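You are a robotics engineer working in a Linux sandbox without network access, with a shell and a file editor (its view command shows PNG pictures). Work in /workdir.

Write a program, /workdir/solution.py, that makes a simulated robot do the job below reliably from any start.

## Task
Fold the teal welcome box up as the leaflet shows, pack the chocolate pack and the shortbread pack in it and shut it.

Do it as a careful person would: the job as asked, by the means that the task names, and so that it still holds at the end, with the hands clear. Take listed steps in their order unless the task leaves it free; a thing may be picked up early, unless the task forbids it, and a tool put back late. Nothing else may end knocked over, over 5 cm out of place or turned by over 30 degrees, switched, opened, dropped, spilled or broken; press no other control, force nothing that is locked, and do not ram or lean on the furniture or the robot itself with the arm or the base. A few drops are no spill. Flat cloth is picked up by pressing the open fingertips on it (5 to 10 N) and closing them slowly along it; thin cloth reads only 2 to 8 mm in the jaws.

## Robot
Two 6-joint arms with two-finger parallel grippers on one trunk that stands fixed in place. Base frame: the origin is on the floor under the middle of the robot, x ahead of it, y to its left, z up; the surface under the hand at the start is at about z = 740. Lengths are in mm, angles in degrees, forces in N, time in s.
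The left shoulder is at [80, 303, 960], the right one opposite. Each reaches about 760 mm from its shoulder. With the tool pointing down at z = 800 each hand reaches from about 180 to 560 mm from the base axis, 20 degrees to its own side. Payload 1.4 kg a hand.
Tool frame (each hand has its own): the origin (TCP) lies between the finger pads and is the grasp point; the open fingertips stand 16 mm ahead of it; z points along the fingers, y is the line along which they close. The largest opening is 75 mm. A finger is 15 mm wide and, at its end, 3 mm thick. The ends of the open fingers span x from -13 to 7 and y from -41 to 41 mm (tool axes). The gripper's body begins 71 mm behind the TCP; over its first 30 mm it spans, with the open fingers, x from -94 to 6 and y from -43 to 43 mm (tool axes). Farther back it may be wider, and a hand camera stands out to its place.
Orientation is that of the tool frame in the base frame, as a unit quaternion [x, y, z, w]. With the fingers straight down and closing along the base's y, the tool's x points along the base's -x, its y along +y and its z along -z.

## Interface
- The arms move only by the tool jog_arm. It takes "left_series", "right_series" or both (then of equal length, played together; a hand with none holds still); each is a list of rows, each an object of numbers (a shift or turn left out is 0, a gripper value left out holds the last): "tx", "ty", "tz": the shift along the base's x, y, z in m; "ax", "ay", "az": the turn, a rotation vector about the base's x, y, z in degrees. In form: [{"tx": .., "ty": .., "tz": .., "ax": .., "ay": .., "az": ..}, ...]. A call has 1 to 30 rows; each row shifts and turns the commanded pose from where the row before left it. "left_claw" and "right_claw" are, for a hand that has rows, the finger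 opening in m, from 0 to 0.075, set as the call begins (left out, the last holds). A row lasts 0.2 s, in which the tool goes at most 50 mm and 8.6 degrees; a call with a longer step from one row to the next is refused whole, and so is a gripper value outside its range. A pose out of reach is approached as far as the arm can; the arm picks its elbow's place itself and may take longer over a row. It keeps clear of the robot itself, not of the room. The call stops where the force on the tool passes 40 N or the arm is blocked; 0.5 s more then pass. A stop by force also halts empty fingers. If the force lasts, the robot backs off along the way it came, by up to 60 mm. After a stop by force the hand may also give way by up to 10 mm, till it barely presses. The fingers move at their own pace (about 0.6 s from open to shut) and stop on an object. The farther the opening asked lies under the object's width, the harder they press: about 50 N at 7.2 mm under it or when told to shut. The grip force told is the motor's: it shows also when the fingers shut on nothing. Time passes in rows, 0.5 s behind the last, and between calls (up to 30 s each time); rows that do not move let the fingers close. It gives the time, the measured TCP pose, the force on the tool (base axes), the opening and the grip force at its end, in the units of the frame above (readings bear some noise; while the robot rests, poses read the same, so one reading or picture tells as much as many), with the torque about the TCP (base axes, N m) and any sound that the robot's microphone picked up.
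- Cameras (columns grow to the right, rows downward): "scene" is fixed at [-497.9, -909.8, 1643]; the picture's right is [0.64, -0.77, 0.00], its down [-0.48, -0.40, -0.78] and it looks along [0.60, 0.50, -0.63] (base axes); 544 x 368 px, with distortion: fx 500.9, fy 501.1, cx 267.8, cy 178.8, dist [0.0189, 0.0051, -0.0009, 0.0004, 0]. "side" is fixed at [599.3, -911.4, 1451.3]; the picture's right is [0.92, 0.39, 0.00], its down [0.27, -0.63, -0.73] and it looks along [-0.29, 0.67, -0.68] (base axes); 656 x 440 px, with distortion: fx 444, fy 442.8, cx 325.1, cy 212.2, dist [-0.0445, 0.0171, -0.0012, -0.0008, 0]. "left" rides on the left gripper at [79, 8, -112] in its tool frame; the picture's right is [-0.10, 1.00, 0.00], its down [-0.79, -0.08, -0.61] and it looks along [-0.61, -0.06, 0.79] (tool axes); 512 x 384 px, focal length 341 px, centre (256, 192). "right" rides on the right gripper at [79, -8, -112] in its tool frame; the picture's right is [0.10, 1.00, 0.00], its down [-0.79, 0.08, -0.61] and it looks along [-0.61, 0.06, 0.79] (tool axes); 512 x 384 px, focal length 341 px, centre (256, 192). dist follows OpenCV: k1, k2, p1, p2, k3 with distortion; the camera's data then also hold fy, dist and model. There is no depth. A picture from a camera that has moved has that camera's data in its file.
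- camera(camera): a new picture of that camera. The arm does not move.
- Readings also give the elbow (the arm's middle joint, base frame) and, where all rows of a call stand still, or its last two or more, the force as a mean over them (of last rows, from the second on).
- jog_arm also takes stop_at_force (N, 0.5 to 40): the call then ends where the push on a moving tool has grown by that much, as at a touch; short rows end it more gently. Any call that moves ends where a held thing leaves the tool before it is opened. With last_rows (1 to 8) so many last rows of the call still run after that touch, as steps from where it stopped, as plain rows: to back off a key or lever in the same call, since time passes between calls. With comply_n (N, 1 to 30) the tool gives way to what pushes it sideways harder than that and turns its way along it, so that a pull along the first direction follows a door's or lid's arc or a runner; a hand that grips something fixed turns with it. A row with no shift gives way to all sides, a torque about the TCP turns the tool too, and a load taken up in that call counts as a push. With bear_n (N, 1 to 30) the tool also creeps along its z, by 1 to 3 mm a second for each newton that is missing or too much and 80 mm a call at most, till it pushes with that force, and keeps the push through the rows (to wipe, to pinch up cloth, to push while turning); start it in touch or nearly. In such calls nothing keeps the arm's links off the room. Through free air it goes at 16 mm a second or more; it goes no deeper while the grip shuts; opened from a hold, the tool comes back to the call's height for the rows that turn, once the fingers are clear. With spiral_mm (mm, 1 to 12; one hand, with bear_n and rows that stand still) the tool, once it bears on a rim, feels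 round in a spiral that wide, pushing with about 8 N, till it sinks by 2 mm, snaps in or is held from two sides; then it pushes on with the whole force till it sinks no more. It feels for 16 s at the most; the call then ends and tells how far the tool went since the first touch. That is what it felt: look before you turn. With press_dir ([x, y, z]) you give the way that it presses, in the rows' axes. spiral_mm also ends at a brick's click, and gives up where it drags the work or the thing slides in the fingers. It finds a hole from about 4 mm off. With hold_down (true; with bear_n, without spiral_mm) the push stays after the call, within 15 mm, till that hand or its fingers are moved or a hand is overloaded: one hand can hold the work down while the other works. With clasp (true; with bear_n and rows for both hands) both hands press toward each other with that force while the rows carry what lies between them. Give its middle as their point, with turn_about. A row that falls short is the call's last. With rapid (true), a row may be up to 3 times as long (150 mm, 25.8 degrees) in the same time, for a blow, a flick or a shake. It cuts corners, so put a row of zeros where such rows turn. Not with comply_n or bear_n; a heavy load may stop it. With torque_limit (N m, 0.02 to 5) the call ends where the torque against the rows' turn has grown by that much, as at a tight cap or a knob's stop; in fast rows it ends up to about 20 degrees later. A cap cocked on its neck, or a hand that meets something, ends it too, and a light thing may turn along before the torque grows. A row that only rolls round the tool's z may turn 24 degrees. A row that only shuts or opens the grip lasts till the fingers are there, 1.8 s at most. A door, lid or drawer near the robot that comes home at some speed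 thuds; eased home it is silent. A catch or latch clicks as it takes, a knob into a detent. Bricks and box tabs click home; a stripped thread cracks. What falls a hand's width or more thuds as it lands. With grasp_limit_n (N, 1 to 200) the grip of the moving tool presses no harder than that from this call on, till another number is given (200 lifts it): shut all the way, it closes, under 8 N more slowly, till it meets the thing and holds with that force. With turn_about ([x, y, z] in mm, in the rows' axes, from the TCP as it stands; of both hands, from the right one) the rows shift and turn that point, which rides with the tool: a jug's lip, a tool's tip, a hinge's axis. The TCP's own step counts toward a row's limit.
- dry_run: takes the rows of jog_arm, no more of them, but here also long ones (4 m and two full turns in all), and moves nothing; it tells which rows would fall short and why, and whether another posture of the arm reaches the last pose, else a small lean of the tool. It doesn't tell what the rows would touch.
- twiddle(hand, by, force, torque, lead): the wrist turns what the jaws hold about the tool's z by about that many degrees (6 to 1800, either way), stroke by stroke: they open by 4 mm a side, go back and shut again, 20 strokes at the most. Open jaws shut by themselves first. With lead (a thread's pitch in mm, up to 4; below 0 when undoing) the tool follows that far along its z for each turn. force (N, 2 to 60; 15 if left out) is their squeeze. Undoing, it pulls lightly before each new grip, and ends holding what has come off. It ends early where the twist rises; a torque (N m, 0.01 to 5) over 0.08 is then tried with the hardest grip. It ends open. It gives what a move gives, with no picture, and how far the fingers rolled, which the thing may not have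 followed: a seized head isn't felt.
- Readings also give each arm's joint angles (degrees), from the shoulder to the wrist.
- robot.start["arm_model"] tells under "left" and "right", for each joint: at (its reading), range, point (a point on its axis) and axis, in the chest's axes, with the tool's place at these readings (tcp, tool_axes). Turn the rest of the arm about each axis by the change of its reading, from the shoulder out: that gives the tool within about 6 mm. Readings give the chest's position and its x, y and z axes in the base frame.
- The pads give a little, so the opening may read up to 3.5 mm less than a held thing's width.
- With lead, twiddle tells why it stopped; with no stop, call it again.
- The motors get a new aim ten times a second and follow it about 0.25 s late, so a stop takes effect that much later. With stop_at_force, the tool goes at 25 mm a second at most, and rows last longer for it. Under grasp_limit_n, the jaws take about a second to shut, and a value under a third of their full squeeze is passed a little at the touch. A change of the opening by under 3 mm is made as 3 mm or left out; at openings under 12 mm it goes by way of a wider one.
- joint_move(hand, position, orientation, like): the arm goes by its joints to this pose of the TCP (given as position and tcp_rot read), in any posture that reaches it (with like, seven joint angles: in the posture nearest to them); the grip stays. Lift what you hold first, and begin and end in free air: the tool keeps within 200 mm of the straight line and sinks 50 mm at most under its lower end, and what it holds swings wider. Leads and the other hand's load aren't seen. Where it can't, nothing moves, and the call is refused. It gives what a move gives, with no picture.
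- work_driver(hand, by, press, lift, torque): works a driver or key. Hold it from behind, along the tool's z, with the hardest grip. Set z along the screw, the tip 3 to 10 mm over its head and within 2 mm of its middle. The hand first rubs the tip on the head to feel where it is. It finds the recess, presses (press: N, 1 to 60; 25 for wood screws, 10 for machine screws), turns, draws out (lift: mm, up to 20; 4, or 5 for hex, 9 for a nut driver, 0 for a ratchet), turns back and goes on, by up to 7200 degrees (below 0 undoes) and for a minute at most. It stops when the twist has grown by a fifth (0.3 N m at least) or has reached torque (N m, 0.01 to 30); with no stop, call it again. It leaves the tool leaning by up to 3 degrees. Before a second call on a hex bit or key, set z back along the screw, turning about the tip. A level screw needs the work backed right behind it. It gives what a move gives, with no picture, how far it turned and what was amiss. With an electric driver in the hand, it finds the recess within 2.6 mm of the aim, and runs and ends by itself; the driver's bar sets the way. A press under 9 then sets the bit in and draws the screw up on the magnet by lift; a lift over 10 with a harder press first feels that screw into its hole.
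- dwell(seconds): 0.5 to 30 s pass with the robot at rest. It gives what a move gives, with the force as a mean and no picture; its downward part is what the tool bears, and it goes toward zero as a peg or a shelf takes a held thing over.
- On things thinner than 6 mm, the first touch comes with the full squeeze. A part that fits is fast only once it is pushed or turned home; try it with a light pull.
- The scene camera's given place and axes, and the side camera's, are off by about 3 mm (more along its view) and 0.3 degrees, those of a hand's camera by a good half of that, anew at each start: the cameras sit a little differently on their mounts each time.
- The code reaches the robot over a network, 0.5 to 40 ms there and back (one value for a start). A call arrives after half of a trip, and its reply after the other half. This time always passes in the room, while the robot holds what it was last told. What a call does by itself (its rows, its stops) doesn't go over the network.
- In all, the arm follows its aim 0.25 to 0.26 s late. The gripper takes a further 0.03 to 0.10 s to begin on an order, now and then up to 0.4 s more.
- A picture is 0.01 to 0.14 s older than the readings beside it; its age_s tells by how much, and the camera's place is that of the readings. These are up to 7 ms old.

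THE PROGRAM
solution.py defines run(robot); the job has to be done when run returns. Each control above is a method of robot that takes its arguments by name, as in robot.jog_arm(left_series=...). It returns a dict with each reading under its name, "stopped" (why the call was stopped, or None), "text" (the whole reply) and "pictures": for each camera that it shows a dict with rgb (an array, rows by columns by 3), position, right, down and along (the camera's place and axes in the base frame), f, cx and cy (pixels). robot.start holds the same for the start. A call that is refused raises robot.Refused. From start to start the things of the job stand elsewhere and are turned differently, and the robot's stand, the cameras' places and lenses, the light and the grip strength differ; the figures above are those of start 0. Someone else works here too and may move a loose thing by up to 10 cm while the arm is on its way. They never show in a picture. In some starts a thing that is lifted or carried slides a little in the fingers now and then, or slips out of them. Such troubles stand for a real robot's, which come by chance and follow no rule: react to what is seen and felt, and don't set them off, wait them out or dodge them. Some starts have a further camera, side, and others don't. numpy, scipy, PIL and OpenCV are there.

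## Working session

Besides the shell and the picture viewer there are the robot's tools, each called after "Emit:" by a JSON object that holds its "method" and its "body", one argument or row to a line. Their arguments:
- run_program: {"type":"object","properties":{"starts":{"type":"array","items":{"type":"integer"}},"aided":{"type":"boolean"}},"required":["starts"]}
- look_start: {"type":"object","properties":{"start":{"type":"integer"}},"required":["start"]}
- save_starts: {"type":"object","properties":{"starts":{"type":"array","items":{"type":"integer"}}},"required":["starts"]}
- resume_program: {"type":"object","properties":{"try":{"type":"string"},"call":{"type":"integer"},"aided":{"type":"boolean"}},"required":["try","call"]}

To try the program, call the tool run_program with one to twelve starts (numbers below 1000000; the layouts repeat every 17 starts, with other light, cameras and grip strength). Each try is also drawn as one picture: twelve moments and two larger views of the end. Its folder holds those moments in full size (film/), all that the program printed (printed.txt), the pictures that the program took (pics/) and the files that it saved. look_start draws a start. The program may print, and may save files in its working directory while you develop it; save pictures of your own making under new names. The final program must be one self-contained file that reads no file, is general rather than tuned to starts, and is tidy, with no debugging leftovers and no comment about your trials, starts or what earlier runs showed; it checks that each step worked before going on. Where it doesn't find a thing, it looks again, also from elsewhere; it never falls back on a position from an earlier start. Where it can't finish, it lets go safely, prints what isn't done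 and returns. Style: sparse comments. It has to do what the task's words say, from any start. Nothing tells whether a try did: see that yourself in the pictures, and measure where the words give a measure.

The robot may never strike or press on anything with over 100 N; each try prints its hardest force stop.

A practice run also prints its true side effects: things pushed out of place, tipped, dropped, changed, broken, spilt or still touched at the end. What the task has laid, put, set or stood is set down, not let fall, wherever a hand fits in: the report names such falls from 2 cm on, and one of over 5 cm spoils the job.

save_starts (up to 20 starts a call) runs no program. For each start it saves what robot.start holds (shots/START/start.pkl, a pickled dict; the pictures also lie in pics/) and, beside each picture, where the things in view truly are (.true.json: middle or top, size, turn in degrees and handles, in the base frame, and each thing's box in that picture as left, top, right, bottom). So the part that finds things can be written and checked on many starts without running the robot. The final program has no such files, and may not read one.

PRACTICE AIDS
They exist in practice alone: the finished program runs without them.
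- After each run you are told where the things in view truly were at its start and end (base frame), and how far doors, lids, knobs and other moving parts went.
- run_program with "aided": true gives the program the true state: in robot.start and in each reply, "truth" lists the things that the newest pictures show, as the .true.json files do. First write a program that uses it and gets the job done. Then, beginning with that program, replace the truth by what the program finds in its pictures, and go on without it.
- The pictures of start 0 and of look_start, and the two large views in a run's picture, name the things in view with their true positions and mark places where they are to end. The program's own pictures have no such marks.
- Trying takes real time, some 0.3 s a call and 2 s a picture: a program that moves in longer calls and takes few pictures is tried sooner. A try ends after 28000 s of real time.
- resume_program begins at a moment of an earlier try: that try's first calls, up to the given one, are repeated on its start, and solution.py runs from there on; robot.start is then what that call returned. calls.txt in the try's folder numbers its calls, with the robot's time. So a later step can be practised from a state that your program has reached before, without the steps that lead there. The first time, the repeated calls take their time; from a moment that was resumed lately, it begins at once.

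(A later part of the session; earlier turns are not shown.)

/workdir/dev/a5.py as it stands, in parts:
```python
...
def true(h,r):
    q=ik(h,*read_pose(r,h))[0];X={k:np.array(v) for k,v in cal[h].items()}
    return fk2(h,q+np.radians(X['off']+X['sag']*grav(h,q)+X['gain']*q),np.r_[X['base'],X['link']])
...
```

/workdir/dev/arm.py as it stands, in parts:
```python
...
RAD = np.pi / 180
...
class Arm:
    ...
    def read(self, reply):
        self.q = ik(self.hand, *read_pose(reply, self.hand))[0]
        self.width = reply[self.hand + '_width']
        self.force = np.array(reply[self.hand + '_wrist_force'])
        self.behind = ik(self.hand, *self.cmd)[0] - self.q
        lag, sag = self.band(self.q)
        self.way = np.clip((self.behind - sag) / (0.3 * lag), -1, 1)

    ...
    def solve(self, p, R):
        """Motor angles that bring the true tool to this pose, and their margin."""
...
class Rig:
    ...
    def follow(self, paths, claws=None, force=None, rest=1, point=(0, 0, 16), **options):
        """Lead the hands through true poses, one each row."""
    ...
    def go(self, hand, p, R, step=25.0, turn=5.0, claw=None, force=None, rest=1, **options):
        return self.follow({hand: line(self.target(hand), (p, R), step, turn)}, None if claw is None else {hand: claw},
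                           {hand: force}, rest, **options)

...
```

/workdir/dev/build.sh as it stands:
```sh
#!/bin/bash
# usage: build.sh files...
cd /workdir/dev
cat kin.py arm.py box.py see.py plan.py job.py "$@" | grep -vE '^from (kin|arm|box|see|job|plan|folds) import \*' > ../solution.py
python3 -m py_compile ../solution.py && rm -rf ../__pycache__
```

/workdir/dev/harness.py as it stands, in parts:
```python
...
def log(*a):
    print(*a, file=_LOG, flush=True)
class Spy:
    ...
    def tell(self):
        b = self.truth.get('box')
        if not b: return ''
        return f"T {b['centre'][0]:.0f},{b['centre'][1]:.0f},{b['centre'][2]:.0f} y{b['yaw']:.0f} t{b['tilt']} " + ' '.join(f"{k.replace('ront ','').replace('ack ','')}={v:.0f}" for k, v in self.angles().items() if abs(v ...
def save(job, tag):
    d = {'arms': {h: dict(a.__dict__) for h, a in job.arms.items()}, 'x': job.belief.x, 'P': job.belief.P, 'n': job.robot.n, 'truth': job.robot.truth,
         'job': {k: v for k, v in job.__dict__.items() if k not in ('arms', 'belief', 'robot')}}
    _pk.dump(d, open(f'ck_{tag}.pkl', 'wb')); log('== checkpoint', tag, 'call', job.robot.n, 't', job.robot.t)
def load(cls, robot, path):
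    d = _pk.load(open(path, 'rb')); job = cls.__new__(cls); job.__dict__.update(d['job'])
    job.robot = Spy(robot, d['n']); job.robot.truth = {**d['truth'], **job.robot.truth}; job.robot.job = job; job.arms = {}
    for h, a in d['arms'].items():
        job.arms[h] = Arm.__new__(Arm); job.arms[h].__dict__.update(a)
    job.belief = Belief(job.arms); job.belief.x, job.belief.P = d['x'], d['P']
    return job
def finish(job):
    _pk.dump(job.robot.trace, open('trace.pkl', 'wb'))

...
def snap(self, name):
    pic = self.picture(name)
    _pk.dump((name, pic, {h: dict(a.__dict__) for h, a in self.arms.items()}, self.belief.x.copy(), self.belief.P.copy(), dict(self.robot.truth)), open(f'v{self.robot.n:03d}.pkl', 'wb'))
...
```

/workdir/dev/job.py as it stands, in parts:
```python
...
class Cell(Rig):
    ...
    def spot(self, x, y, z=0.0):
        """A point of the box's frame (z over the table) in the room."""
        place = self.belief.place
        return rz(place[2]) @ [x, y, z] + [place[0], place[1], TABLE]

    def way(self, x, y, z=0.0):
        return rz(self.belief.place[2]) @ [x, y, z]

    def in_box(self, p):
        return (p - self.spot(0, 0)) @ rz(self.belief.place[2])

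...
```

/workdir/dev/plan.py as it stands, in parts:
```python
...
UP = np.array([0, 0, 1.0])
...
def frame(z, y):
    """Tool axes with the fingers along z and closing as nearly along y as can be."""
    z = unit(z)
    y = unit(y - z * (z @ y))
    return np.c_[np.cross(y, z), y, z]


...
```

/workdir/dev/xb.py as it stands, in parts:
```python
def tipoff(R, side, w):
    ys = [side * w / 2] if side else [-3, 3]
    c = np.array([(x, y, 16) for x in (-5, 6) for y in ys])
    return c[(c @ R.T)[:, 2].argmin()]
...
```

```bash
cd /workdir/dev; cat plan.py job.py harness.py xb.py x5.py
```

```text
from see import *
from functools import lru_cache
from scipy.spatial import ConvexHull, cKDTree

# ---------------------------------------------------------------- room to move

UP = np.array([0, 0, 1.0])


def surface(corners, step):
    points = [corners]
    for a, b, c in corners[ConvexHull(corners).simplices]:
        n = int(max(np.linalg.norm(b - a), np.linalg.norm(c - a), np.linalg.norm(c - b)) / step) + 1
        i, j = np.indices((n + 1, n + 1)).reshape(2, -1)
        points.append(a + (np.outer(i, b - a) + np.outer(j, c - a))[i + j <= n] / n)
    points = np.vstack(points)
    return points[np.unique(np.round(points / step), axis=0, return_index=True)[1]]


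@lru_cache(None)
def hand_cloud(width):
    return np.vstack([surface(piece, 6 if k in (0, 4) else 14) for k, piece in enumerate(hand_pieces(width))])


def arm_spine(hand, q):
    """Points along the links, which are about 42 mm in radius."""
    o, axes, _, _ = chain(hand, q)
    t = np.linspace(0, 1, 6)[:, None]
    return np.vstack([a + (b - a) * t for a, b in ((o[1], o[2]), (o[2], o[3]), (o[3], o[4]))])


PANEL_CLOUDS = []
for _k in range(len(NAMES)):
    _cells = np.argwhere(BLANK[::5, ::5] == _k)[:, ::-1] * 5.0 - [160, 210]
    PANEL_CLOUDS.append(np.vstack([np.c_[_cells, np.zeros(len(_cells))], EDGE_POINT[EDGE_PANEL == _k]]))


def box_cloud(place, angles):
    return np.vstack([c @ R.T + t for c, R, t in zip(PANEL_CLOUDS, *panel_frames(place, angles))])


def box_distance(points, corners):
    return np.linalg.norm(np.maximum(np.maximum(corners.min(0) - points, points - corners.max(0)), 0), axis=1).min()


MAST = cuboid((-60, -50, 0), (45, 50, 1500))


class Space:
    """What one hand has to keep clear of."""

    def __init__(self, hand, arms, things, fixtures):
        self.arm = arms[hand]
        other = arms['left' if hand == 'right' else 'right']
        p, R = other.pose()
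        self.other_hand = cKDTree(hand_cloud(round(other.width)) @ R.T + p)
        self.other_arm = cKDTree(arm_spine(other.hand, other.q))
        self.things, self.fixtures = cKDTree(things), cKDTree(fixtures)

    def gaps(self, q, width):
        """Distances to the work and the table, and to the robot and the furniture."""
        p, R = real_fk(self.arm.hand, q, self.arm.cal)
        cloud, spine = hand_cloud(round(width)) @ R.T + p, arm_spine(self.arm.hand, q)

        def near(tree, points, bound=70):
            return min(tree.query(points, distance_upper_bound=bound)[0].min(), bound)
        work = min(near(self.things, cloud), cloud[:, 2].min() - TABLE)
        rest = min(near(self.other_hand, cloud), near(self.other_arm, cloud, 112) - 42, near(self.other_hand, spine, 112) - 42,
                   near(self.other_arm, spine, 154) - 84, near(self.fixtures, cloud), near(self.fixtures, spine, 112) - 42,
                   box_distance(cloud, PLATFORM), box_distance(cloud, MAST), box_distance(spine, MAST) - 42)
        return work, rest


def joint_line(hand, a, b, step=40.0, turn=7.0):
    reach = np.linalg.norm(jacobian(hand, (a + b) / 2) @ (b - a) * [1, 1, 1, 0, 0, 0])
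    n = int(np.ceil(max(reach / step, np.abs(b - a).max() / RAD / turn, 1)))
    return [a + (b - a) * (k + 1) / n for k in range(n)]


def frame(z, y):
    """Tool axes with the fingers along z and closing as nearly along y as can be."""
    z = unit(z)
    y = unit(y - z * (z @ y))
    return np.c_[np.cross(y, z), y, z]


def heading(degrees):
    return np.array([np.cos(degrees * RAD), np.sin(degrees * RAD), 0])


def leaning(toward, lean, spin):
    """Tool axes: fingers down with the camera on the side spin, then tipped by lean so that they point toward a heading."""
    return rot(np.cross(heading(toward), UP) * lean * RAD) @ rz((spin - 180) * RAD) @ DOWN
from plan import *


class Trouble(Exception):
    pass


class Cell(Rig):
    """The robot with what it knows of the table."""

    def __init__(self, robot):
        super().__init__(robot)
        self.belief = Belief(self.arms)
        self.fixtures = np.array([[2000.0, 0, 0]])
        self.packs = {}
        self.random = np.random.default_rng(0)

    def spot(self, x, y, z=0.0):
        """A point of the box's frame (z over the table) in the room."""
        place = self.belief.place
        return rz(place[2]) @ [x, y, z] + [place[0], place[1], TABLE]

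    def way(self, x, y, z=0.0):
        return rz(self.belief.place[2]) @ [x, y, z]

    def in_box(self, p):
        return (p - self.spot(0, 0)) @ rz(self.belief.place[2])

    def space(self, hand):
        things = [box_cloud(self.belief.place, self.belief.angles)] + [pack.cloud() for pack in self.packs.values()]
        return Space(hand, self.arms, np.vstack(things), self.fixtures)

    def route(self, hand, goal, width, space=None, room=25.0):
        """Joint rows from here to the goal angles that keep clear of everything, or None."""
        arm, space = self.arms[hand], space or self.space(hand)
        start = arm.aim if arm.synced else arm.q
        width = max(width, arm.width)
        ends = [np.array(space.gaps(q, width)) for q in (start, goal)]

        def raised(q, by):
            p, R = fk(hand, q)
            inward = unit([60 - p[0], 300 * SIGN[hand] - p[1], 0])
            for lean, back in ((0, 0), (10, 0), (20, 0), (20, 40), (30, 80)):
                up, margin = ik(hand, p + by * UP + back * inward, rot(np.cross(UP, inward) * lean * RAD) @ R)
                if margin > 0.05:
                    return up
            return q

        def clear(rows):
            tips = np.array([fk(hand, q)[0] for q in [start] + rows])
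            gone = np.r_[0, np.cumsum(np.linalg.norm(np.diff(tips, axis=0), axis=1))][1:]
            for q, s in zip(rows, gone):
                need = np.minimum(room, np.minimum(ends[0] + 0.25 * s, ends[1] + 0.25 * (gone[-1] - s)) - 3)
                if (np.array(space.gaps(q, width)) < need).any():
                    return False
            return True
        home = ik(hand, *HOME[hand])[0]
        for first, last, via in ((0, 0, []), (0, 60, []), (60, 0, []), (60, 60, []), (120, 120, []), (200, 200, []),
                                 (60, 60, [home]), (140, 140, [home]), (220, 220, [home])):
            stops = [start] + ([raised(start, first)] if first else []) + via + ([raised(goal, last)] if last else []) + [goal]
            if clear([q for a, b in zip(stops, stops[1:]) for q in joint_line(hand, a, b, 20, 5)]):
                return [q for a, b in zip(stops, stops[1:]) for q in joint_line(hand, a, b)]
        return None

    def travel(self, hand, p, R, width=None, room=25.0):
        arm = self.arms[hand]
        if not arm.synced:
            self.sync(arm)
        goal, margin = arm.solve(p, R)
        rows = self.route(hand, goal, arm.width if width is None else width, room=room) if margin > 0.02 else None
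        if rows is None:
            raise Trouble(f'the {hand} hand has no free way to {np.round(p)}')
        self.run_rows(hand, rows, width)

    def run_rows(self, hand, rows, width=None):
        arm = self.arms[hand]
        rows = rows[:-1] + [rows[-1] + 0.3 * (([arm.aim] + rows)[-2] - rows[-1]), rows[-1]]
        moved = rows[-1] - ([arm.aim] * 3 + rows)[-4]
        if self.play({hand: [arm.command(q) for q in rows]}, None if width is None else {hand: width}):
            arm.learn(moved * (moved * arm.push > 0) * (np.abs(arm.push) == 1))

    def picture(self, name):
        return self.robot.camera(camera=name)['pictures'][name]

    def look(self, name):
        return self.belief.update(name, self.picture(name))[1]

    def worth(self, hand, q, blank):
        """How much a picture from these joint angles would tell."""
        belief, arm = self.belief, self.arms[hand]
        kept, arm.q = arm.q, q
        view = belief.view(hand, blank)
        A = belief.sensitivity(hand, blank)
        arm.q = kept
        uv, n, outer, J, _ = visible_edges(view, belief.place, belief.angles)
        if len(uv) < 10:
            return 0.0
        J = J[outer & (sample(view.hidden, uv[:, None])[:, 0] == 0) & view.inside(uv, 100, 15)]
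        H = J.T @ J
        noise = np.diag(np.r_[np.full(3, 0.6), np.full(3, 0.12 * RAD), np.zeros(len(H) - 6)] ** 2)
        H = H @ np.linalg.inv(np.eye(len(H)) + noise @ H)
        return np.linalg.slogdet(np.eye(len(H)) + A @ belief.P @ A.T @ H)[1] * min(1, len(J) / 60)

    def survey(self, hand, at=None, spread=110.0, tries=24):
        """Take the hand's camera where it learns most about the box, and look."""
        arm, space = self.arms[hand], self.space(hand)
        if not arm.synced:
            self.sync(arm)
        blank = dict(rgb=np.zeros((384, 512, 3), np.uint8), f=340.6, cx=256, cy=192)
        unsure = np.sqrt(np.trace(self.belief.P[self.belief.SLOT[hand], self.belief.SLOT[hand]][3:6, 3:6])) > 4 * RAD
        centre = self.spot(0, 30) if at is None else at
        options = []
        for _ in range(600):
            aim = centre + np.r_[self.random.uniform(-spread, spread, 2), 0]
            ahead = np.degrees(np.arctan2(aim[1] - 300 * SIGN[hand], aim[0] - 60))
            R = leaning(ahead + self.random.uniform(-90, 90), self.random.uniform(-10, 40), ahead + 180 + self.random.uniform(-95, 95))
            sight = R @ unit([-0.42, 0, 0.9])
            p = aim - sight * self.random.uniform(210, 360) - R @ arm.mount[0]
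            q, margin = ik(hand, p, R)
            if margin > 0.15 and sight[2] < -0.5 and min(space.gaps(q, 75)) > (60 if unsure else 35):
                options.append((self.worth(hand, q, blank) - 0.7 * np.abs(q - arm.q).max(), len(options), q))
                if len(options) == tries:
                    break
        for _, _, q in sorted(options, reverse=True)[:6]:
            rows = self.route(hand, q, 75, space, 45 if unsure else 25)
            if rows:
                self.run_rows(hand, rows, 75)
                return self.look(hand)
        return 0.0

    def park(self, hand):
        self.travel(hand, *HOME[hand])


HOME = {h: (np.array([290, 400 * s, 990.0]), leaning(20 * s, 15, 180 + 20 * s)) for h, s in SIGN.items()}


import pickle as _pk, copy as _cp, os as _os
np.set_printoptions(precision=1, suppress=True, linewidth=200)
_LOG = open('log.txt', 'w')
def log(*a):
    print(*a, file=_LOG, flush=True)
class Spy:
    def __init__(self, robot, n=0):
        self._r, self.n, self.start, self.Refused = robot, n, robot.start, robot.Refused
        self.truth, self.trace, self.job, self.t = {}, [], None, 0
        self.note(robot.start)
    def note(self, r):
        for t in r.get('truth') or []:
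            self.truth[t['name'].replace('teal welcome ', '')] = t
    def __getattr__(self, name):
        f = getattr(self._r, name)
        def call(**k):
            r = f(**k); self.n += 1; self.note(r); self.t = r.get('time', self.t)
            extra = [l for l in r['text'].split('\n') if not l.startswith(('time', 'left_', 'right_', 'chest', 'right joints', 'left joints', 'taken', 'stops so far'))]
            if extra: log('   !', self.n, name, ' | '.join(extra)[:260])
            self.trace.append((self.n, name, k, {a: b for a, b in r.items() if a != 'pictures'}, {h: (a.cmd, a.push.copy(), a.synced) for h, a in self.job.arms.items()} if self.job else None))
            return r
        return call
    SHORT = {'right side': 'side+', 'left side': 'side-', 'right front ear': 'front ear+', 'left front ear': 'front ear-', 'right back ear': 'back ear+', 'left back ear': 'back ear-', 'front wall': 'front', 'wall top': 'top', 'inner wall': 'inner', 'back wall': 'back', 'lid': 'lid', 'lid flap': 'flap', 'right lid wing': 'wing+', 'left lid wing': 'wing-'}
    def angles(self):
        return {s: self.truth['box ' + n]['now'] for n, s in self.SHORT.items() if 'box ' + n in self.truth}
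    def tell(self):
        b = self.truth.get('box')
        if not b: return ''
        return f"T {b['centre'][0]:.0f},{b['centre'][1]:.0f},{b['centre'][2]:.0f} y{b['yaw']:.0f} t{b['tilt']} " + ' '.join(f"{k.replace('ront ','').replace('ack ','')}={v:.0f}" for k, v in self.angles().items() if abs(v) > .9)
def save(job, tag):
    d = {'arms': {h: dict(a.__dict__) for h, a in job.arms.items()}, 'x': job.belief.x, 'P': job.belief.P, 'n': job.robot.n, 'truth': job.robot.truth,
         'job': {k: v for k, v in job.__dict__.items() if k not in ('arms', 'belief', 'robot')}}
    _pk.dump(d, open(f'ck_{tag}.pkl', 'wb')); log('== checkpoint', tag, 'call', job.robot.n, 't', job.robot.t)
def load(cls, robot, path):
    d = _pk.load(open(path, 'rb')); job = cls.__new__(cls); job.__dict__.update(d['job'])
    job.robot = Spy(robot, d['n']); job.robot.truth = {**d['truth'], **job.robot.truth}; job.robot.job = job; job.arms = {}
    for h, a in d['arms'].items():
        job.arms[h] = Arm.__new__(Arm); job.arms[h].__dict__.update(a)
    job.belief = Belief(job.arms); job.belief.x, job.belief.P = d['x'], d['P']
    return job
def finish(job):
    _pk.dump(job.robot.trace, open('trace.pkl', 'wb'))

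_look = Cell.look
def _logged_look(self, name):
    pic = self.picture(name)
    _pk.dump((name, pic, {h: dict(a.__dict__) for h, a in self.arms.items()}, self.belief.x.copy(), self.belief.P.copy(), dict(self.robot.truth)), open(f'v{self.robot.n:03d}.pkl', 'wb'))
    v, share = self.belief.update(name, pic)
    log('look', self.robot.n, name, round(share, 2), self.belief.place[:2], round(self.belief.place[2] / RAD, 1), ' '.join(f"{k.replace('ront ','').replace('ack ','')}={self.belief.angle(k):.0f}" for k in CREASES if abs(self.belief.angle(k)) > .9), '|', self.robot.tell())
    return share
Cell.look = _logged_look
def snap(self, name):
    pic = self.picture(name)
    _pk.dump((name, pic, {h: dict(a.__dict__) for h, a in self.arms.items()}, self.belief.x.copy(), self.belief.P.copy(), dict(self.robot.truth)), open(f'v{self.robot.n:03d}.pkl', 'wb'))
Cell.snap = snap
def tipoff(R, side, w):
    ys = [side * w / 2] if side else [-3, 3]
    c = np.array([(x, y, 16) for x in (-5, 6) for y in ys])
    return c[(c @ R.T)[:, 2].argmin()]
def boot(robot):
    robot = Spy(robot); J = Cell(robot); robot.job = J; B = J.belief
    J.fixtures = np.array([(555 + .72 * z, y, 740 + z) for y in range(-400, 40, 15) for z in range(0, 270, 10)])
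    pic = robot.start['pictures']['scene']
    B.place[:] = find_blank([B.view('scene', pic)])[0]; B.update('scene', pic)
    J.park('right')
    for h in ('left', 'right'):
        for k in range(6): J.survey(h)
        J.park(h)
    J.look('scene')
    save(J, 'cal')
    return J
def run(robot):
    J = load(Cell, robot, '/workdir/runs/014_start10/ck_ready.pkl'); robot = J.robot; B = J.belief
    L, A = J.arms['left'], J.arms['right']
    def tip(A, o): p, R2 = A.pose(); return J.in_box(p + R2 @ o)
    out = J.way(-1, 0)
    R = frame(-UP + .1 * out + np.tan(30 * RAD) * J.way(0, -1), -out); o = tipoff(R, 0, 0)
    def pose(a, r=27, off=0):
        c, s = np.cos(a * RAD), np.sin(a * RAD)
        return J.spot(-91.5 - r * c - (4.5 + off) * s, 25, 1.5 + r * s - (4.5 + off) * c) - R @ o, R
    def st(tag): log(tag, tip(A, o), A.force, np.degrees(A.behind), robot.tell())
    home = J.spot(-132, 25, 24) - R @ o, R
    J.go('right', *home, 10); st('at')
    for a, f, wait in ((100, 2, 0), (100, 2, 30), (120, 3, 0), (140, 3, 0), (160, 4, 0), (178, 6, 0), (178, 6, 30)):
        path = [(*pose(b), f * b / a * (-np.sin(b * RAD) * out + np.cos(b * RAD) * UP)) for b in np.linspace(60, a, 10)]
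        J.follow({'right': path}, point=o); st(f'fold {a}')
        if wait: robot.dwell(seconds=wait); st('wait')
        J.follow({'right': [pose(b, 25, 0) for b in np.linspace(a, 70, 8)] + [home]}); st('  free')
    robot.dwell(seconds=30); st('wait')
    J.snap('right'); J.snap('scene')
    save(J, 'end'); finish(J)
```

View /workdir/start0/pics/000_scene.png

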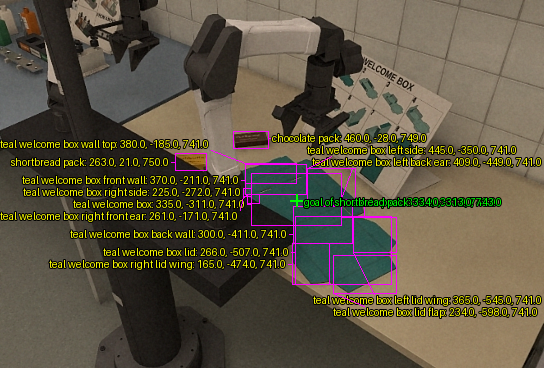

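```bash
cd /workdir; ls; ls runs; ls runs/015*; cat runs/015*/log.txt; cat dev/x4.py dev/x3.py; ls dev/*.png /tmp/*.png 2>/dev/null
```

```text
dev
pics
runs
shots
solution.py
start0
002_start3
003_start10
004_start10
005_start10
006_start10
007_start10
008_start10
009_start10
010_start10
011_start10
012_start10
013_start10
014_start10
015_start10
calls.txt
ck_end.pkl
film
film.png
log.txt
pics
printed.txt
solution.py
trace.pkl
v111.pkl
v112.pkl
at [-131.3   23.9   25.2] [1.4 1.6 3.5] [-0.2  1.6  0.7 -1.2  0.9 -0.6] T 340,-27,741 y178 t0 side-=59
fold 100 [-92.5  25.9  25.3] [10.9  3.  -2.7] [ 0.8 -1.6  0.8  2.3 -0.3  1.7] T 340,-27,741 y178 t0 side-=100
  free [-134.2   24.5   23.7] [-9.3 -3.6  1.9] [-0.2  1.3 -1.2  1.6  1.3 -0.9] T 340,-27,741 y178 t0 side-=60
fold 100 [-92.5  27.6  25.4] [10.4  2.6 -2.7] [ 0.9 -1.6  1.   1.7 -0.2  1.9] T 340,-27,741 y178 t0 side-=100
wait [-92.5  27.6  25.4] [10.4  2.6 -2.7] [ 0.9 -1.6  1.   1.7 -0.2  1.9] T 339,-27,741 y178 t0 side-=101
  free [-130.5   25.2   27.3] [-10.7  -3.1   1.4] [-0.5  2.5 -2.4  1.7  1.6 -1. ] T 339,-27,741 y178 t0 side-=60
fold 120 [-83.8  26.9  27.5] [8.7 0.9 0. ] [ 0.9 -0.5  1.1  3.2  0.1  1.6] T 339,-27,741 y178 t0 side-=108
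  free [-133.2   22.5   26.2] [-6.1 -1.6  1.4] [-0.5  1.9 -1.7  2.   1.5 -1.1] T 339,-27,741 y178 t0 side-=60
fold 140 [-84.2  25.7  21.6] [ 3.8 -2.5  5.9] [ 1.1  1.9  1.4  4.4 -0.   1.8] T 339,-27,741 y178 t0 side-=111
  free [-133.8   25.4   26.3] [-10.1  -2.4   1.7] [-0.1  1.7 -1.3  1.2  1.3 -0.6] T 339,-27,741 y178 t0 side-=61
fold 160 [-85.2  27.5  14.5] [ 5.4 -1.1  5.9] [1.2 2.  2.  4.7 0.3 2. ] T 339,-27,741 y178 t0 side-=115
  free [-131.7   26.6   24.8] [-10.   -3.6   1.8] [-0.1  2.1 -2.3  2.   1.2 -0.8] T 339,-27,741 y178 t0 side-=63
fold 178 [-86.5  28.2   9.2] [ 4.6 -0.3  7.7] [ 1.   2.8  2.   4.8 -0.1  2. ] T 339,-27,741 y178 t0 side-=117
  free [-132.2   25.4   26.2] [-9.4 -3.7  1.5] [-0.2  2.2 -2.2  1.9  1.3 -1. ] T 339,-27,741 y178 t0 side-=66
fold 178 [-87.5  28.7   6.8] [ 6.3 -0.8  6.9] [1.  2.4 2.2 5.  0.2 2. ] T 339,-27,741 y178 t0 side-=118
wait [-87.5  28.7   6.8] [ 6.3 -0.8  6.9] [1.  2.4 2.2 5.  0.2 2. ] T 339,-27,741 y178 t0 side-=118
  free [-134.    23.6   25. ] [-10.5  -2.8   2.6] [-0.3  1.5 -1.3  1.6  1.3 -1. ] T 339,-27,741 y178 t0 side-=70
wait [-134.    23.6   25. ] [-10.5  -2.8   2.6] [-0.3  1.5 -1.3  1.6  1.3 -1. ] T 339,-27,741 y178 t0 side-=70
== checkpoint end call 112 t 330.5
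def run(robot):
    J = load(Cell, robot, '/workdir/runs/010_start10/ck_down.pkl'); robot = J.robot
    h = 'right'; A = J.arms[h]
    def tip(o): p, R2 = A.pose(); return J.in_box(p + R2 @ o)
    out = J.way(-1, 0); axis = np.cross(out, UP)
    R0 = frame(-UP + np.tan(25 * RAD) * J.way(0, -1), -out); R0 = rot(axis * -1.8 * RAD) @ R0
    xt = tipoff(R0, 1, 75)[0]
    inner = lambda: np.array([xt, A.width / 2, 16])
    def st(tag): log(tag, 'in', tip(inner()), 'out', tip([xt, -A.width / 2, 16]), 'w', A.width, robot.trace[-1][3][h + '_grip_force'], A.force, robot.tell())
    def pose(r, z, roll, w=None):
        R = rot(axis * roll * RAD) @ R0
        return J.spot(-91.5 - r, 0, z) - R @ [xt, (A.width if w is None else w) / 2, 16], R
    def width(b, phi):
        phi = max(phi - 1.8, 0) * RAD
        return b * np.cos(phi) + np.sqrt(49.2 ** 2 - (b * np.sin(phi)) ** 2)
    F = -16 * UP - 4 * out
    J.go(h, *pose(-22, 2, 1.5), 3, force=F, point=inner()); st('lean')
    J.grip(h, 0, 2, grasp_limit_n=9); st('pinch')
    b = A.width - 49.2; r = -91.5 - tip(inner())[0]
    for rolls in ((4, 8, 12, 16, 20), (24, 28, 32, 36)):
        J.follow({h: [pose(r, 2, a, width(b, a)) for a in rolls]}, force={h: F}, point=inner()); st(rolls[-1])
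    J.go(h, *pose(r, 3, 36), force=-5 * UP, point=inner()); st('ease')
    J.go(h, *pose(r, 3, 30, 75), claw=75, force=-5 * UP, point=inner(), grasp_limit_n=200); st('open')
    J.follow({h: [pose(-15, 6, a, 75) for a in (25, 20, 15, 10, 5, 3)]}); st('back')
    J.snap(h); J.snap('scene')
    save(J, 'regrip')
    J.go(h, *pose(-15, 1, 3)); J.go(h, *pose(-15, 2, 3), force=-14 * UP, point=inner()); st('press')
    J.grip(h, 0, 2, grasp_limit_n=8); st('pinch')
    for a in (8, 14, 20):
        r = -91.5 - tip(inner())[0]
        J.go(h, *pose(r, 2, a), force=-14 * UP, point=inner()); st(a)
    J.go(h, *pose(r, 3, 20), force=-5 * UP, point=inner()); st('ease')
    J.go(h, *pose(r, 3, 15, 75), claw=75, force=-5 * UP, point=inner(), grasp_limit_n=200); st('open')
    J.go(h, *pose(-6, 6, 3, 75)); st('back')
    J.go(h, *pose(-6, 3, 3, 75), force=-5 * UP, point=inner()); st('press')
    for w in (40, 30, 20, 13, 0):
        J.go(h, *pose(-5, 3, 3, max(w, 3)), claw=w, force=-5 * UP, point=inner()); st(f'w{w}')
    save(J, 'shut')
    for a in (10, 20, 27):
        J.go(h, *pose(-3, 3, a), force=-5 * UP, point=inner()); st(a)
        J.go(h, *pose(-3, 3, 5), force=-5 * UP, point=inner()); J.grip(h, 40); st('  free')
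        J.grip(h, 0)
    J.grip(h, 40)
    robot.dwell(seconds=30); st('wait')
    J.go(h, *pose(-20, 80, 5)); st('up')
    J.snap(h); J.snap('scene')
    save(J, 'end'); finish(J)
def tipoff(R, side, w):
    ys = [side * w / 2] if side else [-3, 3]
    c = np.array([(x, y, 16) for x in (-5, 6) for y in ys])
    return c[(c @ R.T)[:, 2].argmin()]
def boot(robot):
    robot = Spy(robot); J = Cell(robot); robot.job = J; B = J.belief
    J.fixtures = np.array([(555 + .72 * z, y, 740 + z) for y in range(-400, 40, 15) for z in range(0, 270, 10)])
    pic = robot.start['pictures']['scene']
    B.place[:] = find_blank([B.view('scene', pic)])[0]; B.update('scene', pic)
    J.park('right')
    for h in ('left', 'right'):
        for k in range(6): J.survey(h)
        J.park(h)
        log(np.degrees(J.arms[h].trail).round(2).T.tolist())
    J.look('scene')
    save(J, 'cal')
    return J
def run(robot):
    J = boot(robot); robot = J.robot
    L, Rr = J.arms['left'], J.arms['right']
    def tip(A, o): p, R2 = A.pose(); return J.in_box(p + R2 @ o)
    R = leaning(-40, 30, 140); oh = tipoff(R, 0, 0); p = J.spot(55, 10, 2.7) - R @ oh
    J.travel('left', p + [0, 0, 30], R, 0)
    J.go('left', p + [0, 0, 6], R, 10); log(tip(L, oh), J.settle('left', p + [0, 0, 6], R, point=oh), tip(L, oh))
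    for f in (3, 12):
        J.go('left', p, R, 10, force=-UP * f); log('hold', f, tip(L, oh), L.force)
    out = J.way(-1, 0); up = UP
    R = frame(-UP - .1 * out + np.tan(30 * RAD) * np.array([0, 1, 0]), -out); o = tipoff(R, -1, 75)
    def pose(r, z): return J.spot(-91.5 - r, 25, z) - R @ o, R
    J.travel('right', *pose(53, 30), 75); J.go('right', *pose(53, 6), 10); log(tip(Rr, o)); log('settle', J.settle('right', *pose(53, 6), .7, point=o), tip(Rr, o))
    J.go('right', *pose(53, 0), 3, force=-2 * up); log('down', tip(Rr, o), Rr.force)
    save(J, 'down')
    for f in (2.5, 5):
        J.go('right', *pose(49, 0), 3, force=-1 * up - f * out); log('in', tip(Rr, o), Rr.force, np.degrees(Rr.behind), robot.tell())
    for a in (2, 4, 7, 10, 15, 20, 25, 35, 45, 55, 65):
        c, s = np.cos(a * RAD), np.sin(a * RAD)
        J.go('right', *pose(49 * c, 49 * s), 5, force=-5 * (c * out + s * up) * (1 if a < 30 else .3)); log(a, tip(Rr, o), Rr.force, np.degrees(Rr.behind), robot.tell())
    for r in (0, -10, -20, -30, -38):
        J.go('right', *pose(r, 30), 6); log('push', r, tip(Rr, o), Rr.force, np.degrees(Rr.behind), robot.tell())
        J.go('right', *pose(42, 30), 10); log('  back', tip(Rr, o), robot.tell())
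    robot.dwell(seconds=20); log(robot.tell())
    J.go('right', *pose(42, 100), 20); J.snap('right'); J.snap('side'); J.snap('scene'); log(robot.tell())
    save(J, 'end'); finish(J)
/tmp/a.png
/tmp/b.png
/tmp/m1.png
/tmp/m2.png
```

```bash
cd /workdir; python3 -c "
import json
d=json.load(open('shots/10/pics/000_scene.true.json'))
for t in (d if isinstance(d,list) else d.get('things',d)): print(t)
" 2>&1 | cut -c1-420; ls shots/10 shots/10/pics; cat runs/015*/printed.txt | tail -20
```

```text
{'name': 'teal welcome box', 'centre': [354.0, -43.0, 741.0], 'size': [183.0, 163.0, 3.0], 'yaw': 177.0, 'tilt': 0, 'foot_top_z': [740.0, 743.0], 'box': [236, 164, 323, 218]}
{'name': 'chocolate pack', 'centre': [479.0, 314.0, 749.0], 'size': [115.0, 50.0, 19.0], 'yaw': 81.0, 'tilt': 0, 'foot_top_z': [740.0, 759.0], 'box': [263, 109, 279, 124]}
{'name': 'teal welcome box inside', 'top': [354.0, -45.0, 743.0], 'size': [156.0, 126.0], 'yaw': 177.0}
{'name': 'shortbread pack', 'centre': [265.0, 203.0, 750.0], 'size': [110.0, 52.0, 21.0], 'yaw': 0.0, 'tilt': 0, 'foot_top_z': [740.0, 761.0], 'box': [220, 133, 237, 152]}
{'name': 'teal welcome box right side', 'centre': [238.0, -37.0, 741.0], 'moves': 'turns', 'axis': [0.06, 1.0, 0.0], 'pivot': [263.0, -38.0, 741.0], 'now': 0.0, 'shut_open': [90.0, 0.0], 'box': [220, 179, 256, 222]}
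{'name': 'teal welcome box inner wall', 'centre': [363.0, 118.0, 741.0], 'handles': [[364.0, 134.0, 741.0]], 'moves': 'turns', 'axis': [1.0, -0.06, 0.0], 'pivot': [362.0, 94.0, 741.0], 'now': 0.0, 'shut_open': [90.0, 0.0], 'box': [227, 144, 289, 167]}
{'name': 'teal welcome box right front ear', 'centre': [244.0, 70.0, 741.0], 'handles': [[250.0, 93.0, 741.0]], 'moves': 'turns', 'axis': [1.0, -0.06, 0.0], 'pivot': [242.0, 41.0, 741.0], 'now': -0.0, 'shut_open': [90.0, 0.0], 'box': [218, 167, 235, 183]}
{'name': 'teal welcome box wall top', 'centre': [362.0, 91.0, 741.0], 'moves': 'turns', 'axis': [1.0, -0.06, 0.0], 'pivot': [361.0, 87.0, 741.0], 'now': -0.0, 'shut_open': [90.0, 0.0], 'box': [231, 153, 290, 167]}
{'name': 'teal welcome box right back ear', 'centre': [232.0, -142.0, 741.0], 'handles': [[235.0, -164.0, 741.0]], 'moves': 'turns', 'axis': [-1.0, 0.06, 0.0], 'pivot': [233.0, -115.0, 741.0], 'now': 0.0, 'shut_open': [90.0, 0.0], 'box': [238, 216, 262, 236]}
{'name': 'teal welcome box front wall', 'centre': [360.0, 63.0, 741.0], 'moves': 'turns', 'axis': [1.0, -0.06, 0.0], 'pivot': [359.0, 38.0, 741.0], 'now': -0.0, 'shut_open': [90.0, 0.0], 'box': [230, 154, 297, 179]}
{'name': 'teal welcome box back wall', 'centre': [348.0, -150.0, 741.0], 'moves': 'turns', 'axis': [-1.0, 0.06, 0.0], 'pivot': [349.0, -125.0, 741.0], 'now': -0.0, 'shut_open': [90.0, 0.0], 'box': [256, 200, 331, 231]}
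{'name': 'teal welcome box left side', 'centre': [470.0, -50.0, 741.0], 'moves': 'turns', 'axis': [-0.06, -1.0, 0.0], 'pivot': [445.0, -49.0, 741.0], 'now': 0.0, 'shut_open': [90.0, 0.0], 'box': [298, 161, 339, 199]}
{'name': 'teal welcome box right lid wing', 'centre': [237.0, -248.0, 741.0], 'handles': [[222.0, -258.0, 741.0]], 'moves': 'turns', 'axis': [0.06, 1.0, 0.0], 'pivot': [256.0, -246.0, 741.0], 'now': 0.0, 'shut_open': [90.0, 0.0], 'box': [256, 232, 287, 274]}
{'name': 'teal welcome box left front ear', 'centre': [476.0, 57.0, 741.0], 'handles': [[467.0, 81.0, 741.0]], 'moves': 'turns', 'axis': [1.0, -0.06, 0.0], 'pivot': [475.0, 28.0, 741.0], 'now': -0.0, 'shut_open': [90.0, 0.0], 'box': [291, 150, 313, 164]}
{'name': 'teal welcome box left back ear', 'centre': [464.0, -155.0, 741.0], 'handles': [[453.0, -176.0, 741.0]], 'moves': 'turns', 'axis': [-1.0, 0.06, 0.0], 'pivot': [466.0, -128.0, 741.0], 'now': 0.0, 'shut_open': [90.0, 0.0], 'box': [323, 195, 345, 213]}
{'name': 'teal welcome box lid', 'centre': [342.0, -250.0, 741.0], 'moves': 'turns', 'axis': [-1.0, 0.06, 0.0], 'pivot': [347.0, -174.0, 741.0], 'now': 0.0, 'shut_open': [90.0, 0.0], 'box': [265, 213, 359, 277]}
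shots/10:
pics
start.pkl

shots/10/pics:
000_left.json
000_left.png
000_left.true.json
000_right.json
000_right.png
000_right.true.json
000_scene.json
000_scene.png
000_scene.true.json
000_side.json
000_side.png
000_side.true.json
```

View /workdir/runs/015_start10/film.png

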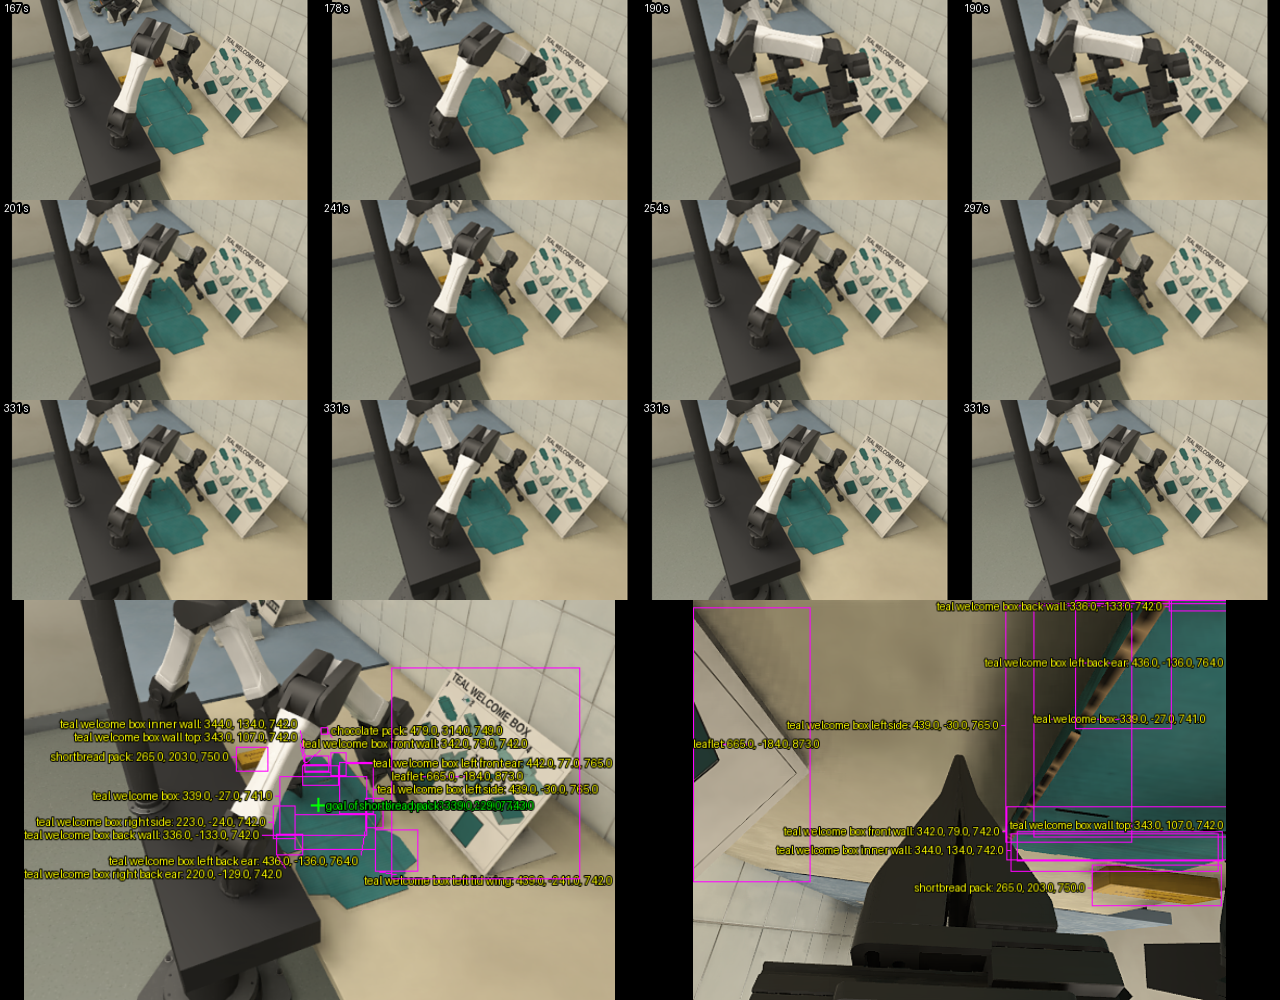

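```bash
cd /workdir/dev; cat > x6.py <<'EOF'
def run(robot):
    J = load(Cell, robot, '/workdir/runs/014_start10/ck_ready.pkl'); robot = J.robot; B = J.belief
    L, A = J.arms['left'], J.arms['right']
    def tip(A, o): p, R2 = A.pose(); return J.in_box(p + R2 @ o)
    out = J.way(-1, 0)
    R = frame(-UP - .25 * out + np.tan(30 * RAD) * J.way(0, -1), -out); o = tipoff(R, 0, 0)
    def pose(a, r=27, off=0):
        c, s = np.cos(a * RAD), np.sin(a * RAD)
        return J.spot(-91.5 - r * c - (4.5 + off) * s, 25, 1.5 + r * s - (4.5 + off) * c) - R @ o, R
    def st(tag): log(tag, tip(A, o), A.force, np.degrees(A.behind), robot.tell())
    home = J.spot(-132, 25, 28) - R @ o, R
    log(A.solve(*home)[1])
    J.go('right', *home, 10); st('at')
    for a, f in ((110, 2), (120, 3), (130, 4), (140, 5), (150, 6), (165, 8)):
        path = [(*pose(b, 37), f * b / a * (-np.sin(b * RAD) * out + np.cos(b * RAD) * UP)) for b in np.linspace(60, a, 10)]
        J.follow({'right': path}, point=o); st(f'fold {a}')
        J.follow({'right': [pose(b, 28, 0) for b in np.linspace(a, 70, 8)] + [home]}); st('  free')
    J.snap('right'); J.snap('scene')
    save(J, 'end'); finish(J)
EOF
./build.sh harness.py xb.py x6.py
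```

```text
(no output)
```

Emit:
{"method": "resume_program", "body": {
  "try": "014_start10",
  "call": 92,
  "aided": true
}}

```text
start 10: the program ran to its end; ended at 235 s after 15 calls; force stops 0; side effects: gift is still touched; picture: runs/016_start10/film.png
truly, at the start (base frame, mm): teal welcome box middle [354.0, -43.0, 741.0], turned 177.0 degrees; chocolate pack middle [479.0, 314.0, 749.0], turned 81.0 degrees; teal welcome box inside top [354.0, -45.0, 743.0], turned 177.0 degrees; shortbread pack middle [265.0, 203.0, 750.0], turned 0.0 degrees; teal welcome box right side middle [238.0, -37.0, 741.0], turned to 0.0 degrees (shut 90.0, open 0.0); teal welcome box inner wall middle [363.0, 118.0, 741.0], turned to 0.0 degrees (shut 90.0, open 0.0); teal welcome box right front ear middle [244.0, 70.0, 741.0], turned to -0.0 degrees (shut 90.0, open 0.0); teal welcome box wall top middle [362.0, 91.0, 741.0], turned to -0.0 degrees (shut 90.0, open 0.0); teal welcome box right back ear middle [232.0, -142.0, 741.0], turned to 0.0 degrees (shut 90.0, open 0.0); teal welcome box front wall middle [360.0, 63.0, 741.0], turned to -0.0 degrees (shut 90.0, open 0.0); teal welcome box back wall middle [348.0, -150.0, 741.0], turned to -0.0 degrees (shut 90.0, open 0.0); teal welcome box left side middle [470.0, -50.0, 741.0], turned to 0.0 degrees (shut 90.0, open 0.0); teal welcome box right lid wing middle [237.0, -248.0, 741.0], turned to 0.0 degrees (shut 90.0, open 0.0); teal welcome box left front ear middle [476.0, 57.0, 741.0], turned to -0.0 degrees (shut 90.0, open 0.0); teal welcome box left back ear middle [464.0, -155.0, 741.0], turned to 0.0 degrees (shut 90.0, open 0.0); teal welcome box lid middle [342.0, -250.0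, 741.0], turned to 0.0 degrees (shut 90.0, open 0.0)
truly, at the end (base frame, mm): teal welcome box middle [339.0, -27.0, 741.0], turned 178.0 degrees; chocolate pack middle [479.0, 314.0, 749.0], turned 81.0 degrees; teal welcome box inside top [339.0, -29.0, 743.0], turned 178.0 degrees; shortbread pack middle [265.0, 203.0, 750.0], turned 0.0 degrees; teal welcome box left side middle [434.0, -30.0, 766.0], turned to 82.8 degrees (shut 90.0, open 0.0); teal welcome box front wall middle [342.0, 79.0, 742.0], turned to 0.1 degrees (shut 90.0, open 0.0); teal welcome box left back ear middle [436.0, -135.0, 765.0], turned to -9.8 degrees (shut 90.0, open 0.0); teal welcome box right side middle [223.0, -24.0, 742.0], turned to 0.1 degrees (shut 90.0, open 0.0); teal welcome box wall top middle [343.0, 107.0, 742.0], turned to -0.0 degrees (shut 90.0, open 0.0); teal welcome box right front ear middle [226.0, 84.0, 742.0], turned to 0.1 degrees (shut 90.0, open 0.0); teal welcome box inner wall middle [344.0, 134.0, 742.0], turned to -0.0 degrees (shut 90.0, open 0.0); teal welcome box left front ear middle [442.0, 77.0, 765.0], turned to -9.8 degrees (shut 90.0, open 0.0); teal welcome box back wall middle [336.0, -133.0, 742.0], turned to 0.1 degrees (shut 90.0, open 0.0); teal welcome box right back ear middle [220.0, -130.0, 742.0], turned to 0.4 degrees (shut 90.0, open 0.0); teal welcome box left lid wing middle [439.0, -240.0, 742.0], turned to 0.1 degrees (shut 90.0, open 0.0); leaflet middle [665.0, -184.0, 873.0], turned -92.0 degrees
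truly, parts that move: teal welcome box right side turns from 90 (shut) to 0 (open) degrees: 0 at the start, 0 to 0.1 on the way, 0.1 at the end; teal welcome box inner wall turns from 90 (shut) to 0 (open) degrees: 0 at the start, 0 to 0 on the way, -0 at the end; teal welcome box right front ear turns from 90 (shut) to 0 (open) degrees: -0 at the start, -0 to 0.2 on the way, 0.1 at the end; teal welcome box wall top turns from 90 (shut) to 0 (open) degrees: -0 at the start, -0 to -0 on the way, -0 at the end; teal welcome box right back ear turns from 90 (shut) to 0 (open) degrees: 0 at the start, 0 to 0.4 on the way, 0.4 at the end; teal welcome box front wall turns from 90 (shut) to 0 (open) degrees: -0 at the start, -0 to 0.1 on the way, 0.1 at the end; teal welcome box back wall turns from 90 (shut) to 0 (open) degrees: -0 at the start, -0 to 0.1 on the way, 0.1 at the end; teal welcome box left side turns from 90 (shut) to 0 (open) degrees: 0 at the start, 0 to 146.5 on the way, 82.8 at the end
```

```bash
cd /workdir/runs; cat $(ls -d * | tail -1)/log.txt
```

```text
0.49108618162834033
at [-132.9   24.9   28.7] [-12.4  -2.4   1. ] [-0.3  2.  -1.8  1.9  1.5 -1.3] T 340,-27,741 y178 t0 side-=59
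fold 110 [-93.2  29.5  30.1] [11.1  1.3 -4.4] [ 1.3 -1.8  0.6  3.9  1.1  2. ] T 340,-27,741 y178 t0 side-=99
  free [-132.9   25.3   27.9] [-13.3  -4.    0.6] [-0.2  1.9 -2.   2.   1.3 -1.1] T 340,-27,741 y178 t0 side-=60
fold 120 [-86.2  29.3  30.9] [14.2  2.  -2.3] [ 1.5 -1.3  1.2  4.   0.7  2.1] T 340,-27,741 y178 t0 side-=110
  free [-131.7   25.8   30.9] [-12.7  -3.7   2.1] [-0.2  2.7 -2.9  2.2  1.2 -0.7] T 339,-27,741 y178 t0 side-=60
fold 130 [-74.1  29.5  23. ] [11.7  0.5  4.6] [ 1.4  1.   2.   3.5 -0.1  1.4] T 339,-27,741 y178 t0 side-=136 fear-=-3 bear-=-3
  free [-133.9   24.    30.6] [-12.6  -2.4   1.3] [-0.3  2.2 -1.8  1.9  1.4 -1.3] T 339,-27,741 y178 t0 side-=70 fear-=-1 bear-=-1
fold 140 [-67.4  30.   24.3] [10.9 -1.1  7.9] [ 1.7  1.6  3.   1.9 -1.3  1.5] T 339,-27,741 y178 t0 side-=141 fear-=-12 bear-=-12
  free [-134.6   25.3   30.2] [-14.   -3.3   1.4] [-0.2  1.9 -1.4  1.5  1.4 -0.8] T 339,-27,741 y178 t0 side-=75
fold 150 [-65.6  29.8  23.2] [10.2 -1.2 11.2] [ 1.8  2.7  2.8  2.2 -2.2  1.3] T 339,-27,741 y178 t0 side-=143 fear-=-17 bear-=-17
  free [-134.6   24.9   30.3] [-12.4  -3.3   1.4] [-0.2  2.  -1.6  1.7  1.3 -0.9] T 339,-27,741 y178 t0 side-=79 fear-=-5 bear-=-5
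fold 165 [-65.5  30.   20.4] [ 7.6 -1.8 15.5] [ 1.7  3.9  3.6  0.4 -3.1  1.1] T 339,-27,741 y178 t0 side-=146 fear-=-27 bear-=-27
  free [-133.8   25.8   28.4] [-12.8  -3.3   1.3] [-0.1  2.  -2.1  2.1  1.1 -1. ] T 339,-27,741 y178 t0 side-=83 fear-=-10 bear-=-10
== checkpoint end call 107 t 234.8
```

```bash
cd /workdir/dev; python3 - <<'EOF'
s=open('x6.py').read()
s=s.replace("for a, f in ((110, 2), (120, 3), (130, 4), (140, 5), (150, 6), (165, 8)):","for a, f, wait in ((128, 4, 20), (128, 4, 0), (128, 4, 0), (128, 4, 0), (128, 4, 0), (128, 4, 20), (100, 2, 0), (100, 2, 0), (138, 5, 20)):")
s=s.replace("st(f'fold {a}')\n","st(f'fold {a}')\n        if wait: robot.dwell(seconds=wait); st('wait')\n")
open('x6.py','w').write(s)
EOF
./build.sh harness.py xb.py x6.py
```

```text
(no output)
```

Emit:
{"method": "resume_program", "body": {
  "try": "014_start10",
  "call": 92,
  "aided": true
}}

```text
start 10: the program ran to its end; ended at 313 s after 24 calls; force stops 0; side effects: gift is still touched; picture: runs/017_start10/film.png
truly, at the start (base frame, mm): teal welcome box middle [354.0, -43.0, 741.0], turned 177.0 degrees; chocolate pack middle [479.0, 314.0, 749.0], turned 81.0 degrees; teal welcome box inside top [354.0, -45.0, 743.0], turned 177.0 degrees; shortbread pack middle [265.0, 203.0, 750.0], turned 0.0 degrees; teal welcome box right side middle [238.0, -37.0, 741.0], turned to 0.0 degrees (shut 90.0, open 0.0); teal welcome box inner wall middle [363.0, 118.0, 741.0], turned to 0.0 degrees (shut 90.0, open 0.0); teal welcome box right front ear middle [244.0, 70.0, 741.0], turned to -0.0 degrees (shut 90.0, open 0.0); teal welcome box wall top middle [362.0, 91.0, 741.0], turned to -0.0 degrees (shut 90.0, open 0.0); teal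 welcome box right back ear middle [232.0, -142.0, 741.0], turned to 0.0 degrees (shut 90.0, open 0.0); teal welcome box front wall middle [360.0, 63.0, 741.0], turned to -0.0 degrees (shut 90.0, open 0.0); teal welcome box back wall middle [348.0, -150.0, 741.0], turned to -0.0 degrees (shut 90.0, open 0.0); teal welcome box left side middle [470.0, -50.0, 741.0], turned to 0.0 degrees (shut 90.0, open 0.0); teal welcome box right lid wing middle [237.0, -248.0, 741.0], turned to 0.0 degrees (shut 90.0, open 0.0); teal welcome box left front ear middle [476.0, 57.0, 741.0], turned to -0.0 degrees (shut 90.0, open 0.0); teal welcome box left back ear middle [464.0, -155.0, 741.0], turned to 0.0 degrees (shut 90.0, open 0.0); teal welcome box lid middle [342.0, -250.0, 741.0], turned to 0.0 degrees (shut 90.0, open 0.0)
truly, at the end (base frame, mm): teal welcome box middle [339.0, -27.0, 741.0], turned 178.0 degrees; chocolate pack middle [479.0, 314.0, 749.0], turned 81.0 degrees; teal welcome box inside top [339.0, -29.0, 743.0], turned 178.0 degrees; shortbread pack middle [265.0, 203.0, 750.0], turned 0.0 degrees; teal welcome box left side middle [432.0, -30.0, 766.0], turned to 86.1 degrees (shut 90.0, open 0.0); teal welcome box front wall middle [342.0, 79.0, 742.0], turned to 0.1 degrees (shut 90.0, open 0.0); teal welcome box left back ear middle [434.0, -135.0, 766.0], turned to -9.6 degrees (shut 90.0, open 0.0); teal welcome box right side middle [223.0, -24.0, 742.0], turned to 0.1 degrees (shut 90.0, open 0.0); teal welcome box wall top middle [343.0, 107.0, 742.0], turned to -0.0 degrees (shut 90.0, open 0.0); teal welcome box right front ear middle [226.0, 84.0, 742.0], turned to 0.1 degrees (shut 90.0, open 0.0); teal welcome box inner wall middle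 [344.0, 135.0, 742.0], turned to -0.0 degrees (shut 90.0, open 0.0); teal welcome box left front ear middle [440.0, 77.0, 766.0], turned to -9.6 degrees (shut 90.0, open 0.0); teal welcome box back wall middle [336.0, -133.0, 741.0], turned to 0.0 degrees (shut 90.0, open 0.0); teal welcome box right back ear middle [220.0, -129.0, 742.0], turned to 0.4 degrees (shut 90.0, open 0.0); teal welcome box left lid wing middle [439.0, -240.0, 742.0], turned to 0.1 degrees (shut 90.0, open 0.0); leaflet middle [665.0, -184.0, 873.0], turned -92.0 degrees
truly, parts that move: teal welcome box right side turns from 90 (shut) to 0 (open) degrees: 0 at the start, 0 to 0.1 on the way, 0.1 at the end; teal welcome box inner wall turns from 90 (shut) to 0 (open) degrees: 0 at the start, 0 to 0 on the way, -0 at the end; teal welcome box right front ear turns from 90 (shut) to 0 (open) degrees: -0 at the start, -0 to 0.2 on the way, 0.1 at the end; teal welcome box wall top turns from 90 (shut) to 0 (open) degrees: -0 at the start, -0 to -0 on the way, -0 at the end; teal welcome box right back ear turns from 90 (shut) to 0 (open) degrees: 0 at the start, 0 to 0.4 on the way, 0.4 at the end; teal welcome box front wall turns from 90 (shut) to 0 (open) degrees: -0 at the start, -0 to 0.1 on the way, 0.1 at the end; teal welcome box back wall turns from 90 (shut) to 0 (open) degrees: -0 at the start, -0 to 0.1 on the way, 0 at the end; teal welcome box left side turns from 90 (shut) to 0 (open) degrees: 0 at the start, 0 to 144.4 on the way, 86.1 at the end
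```

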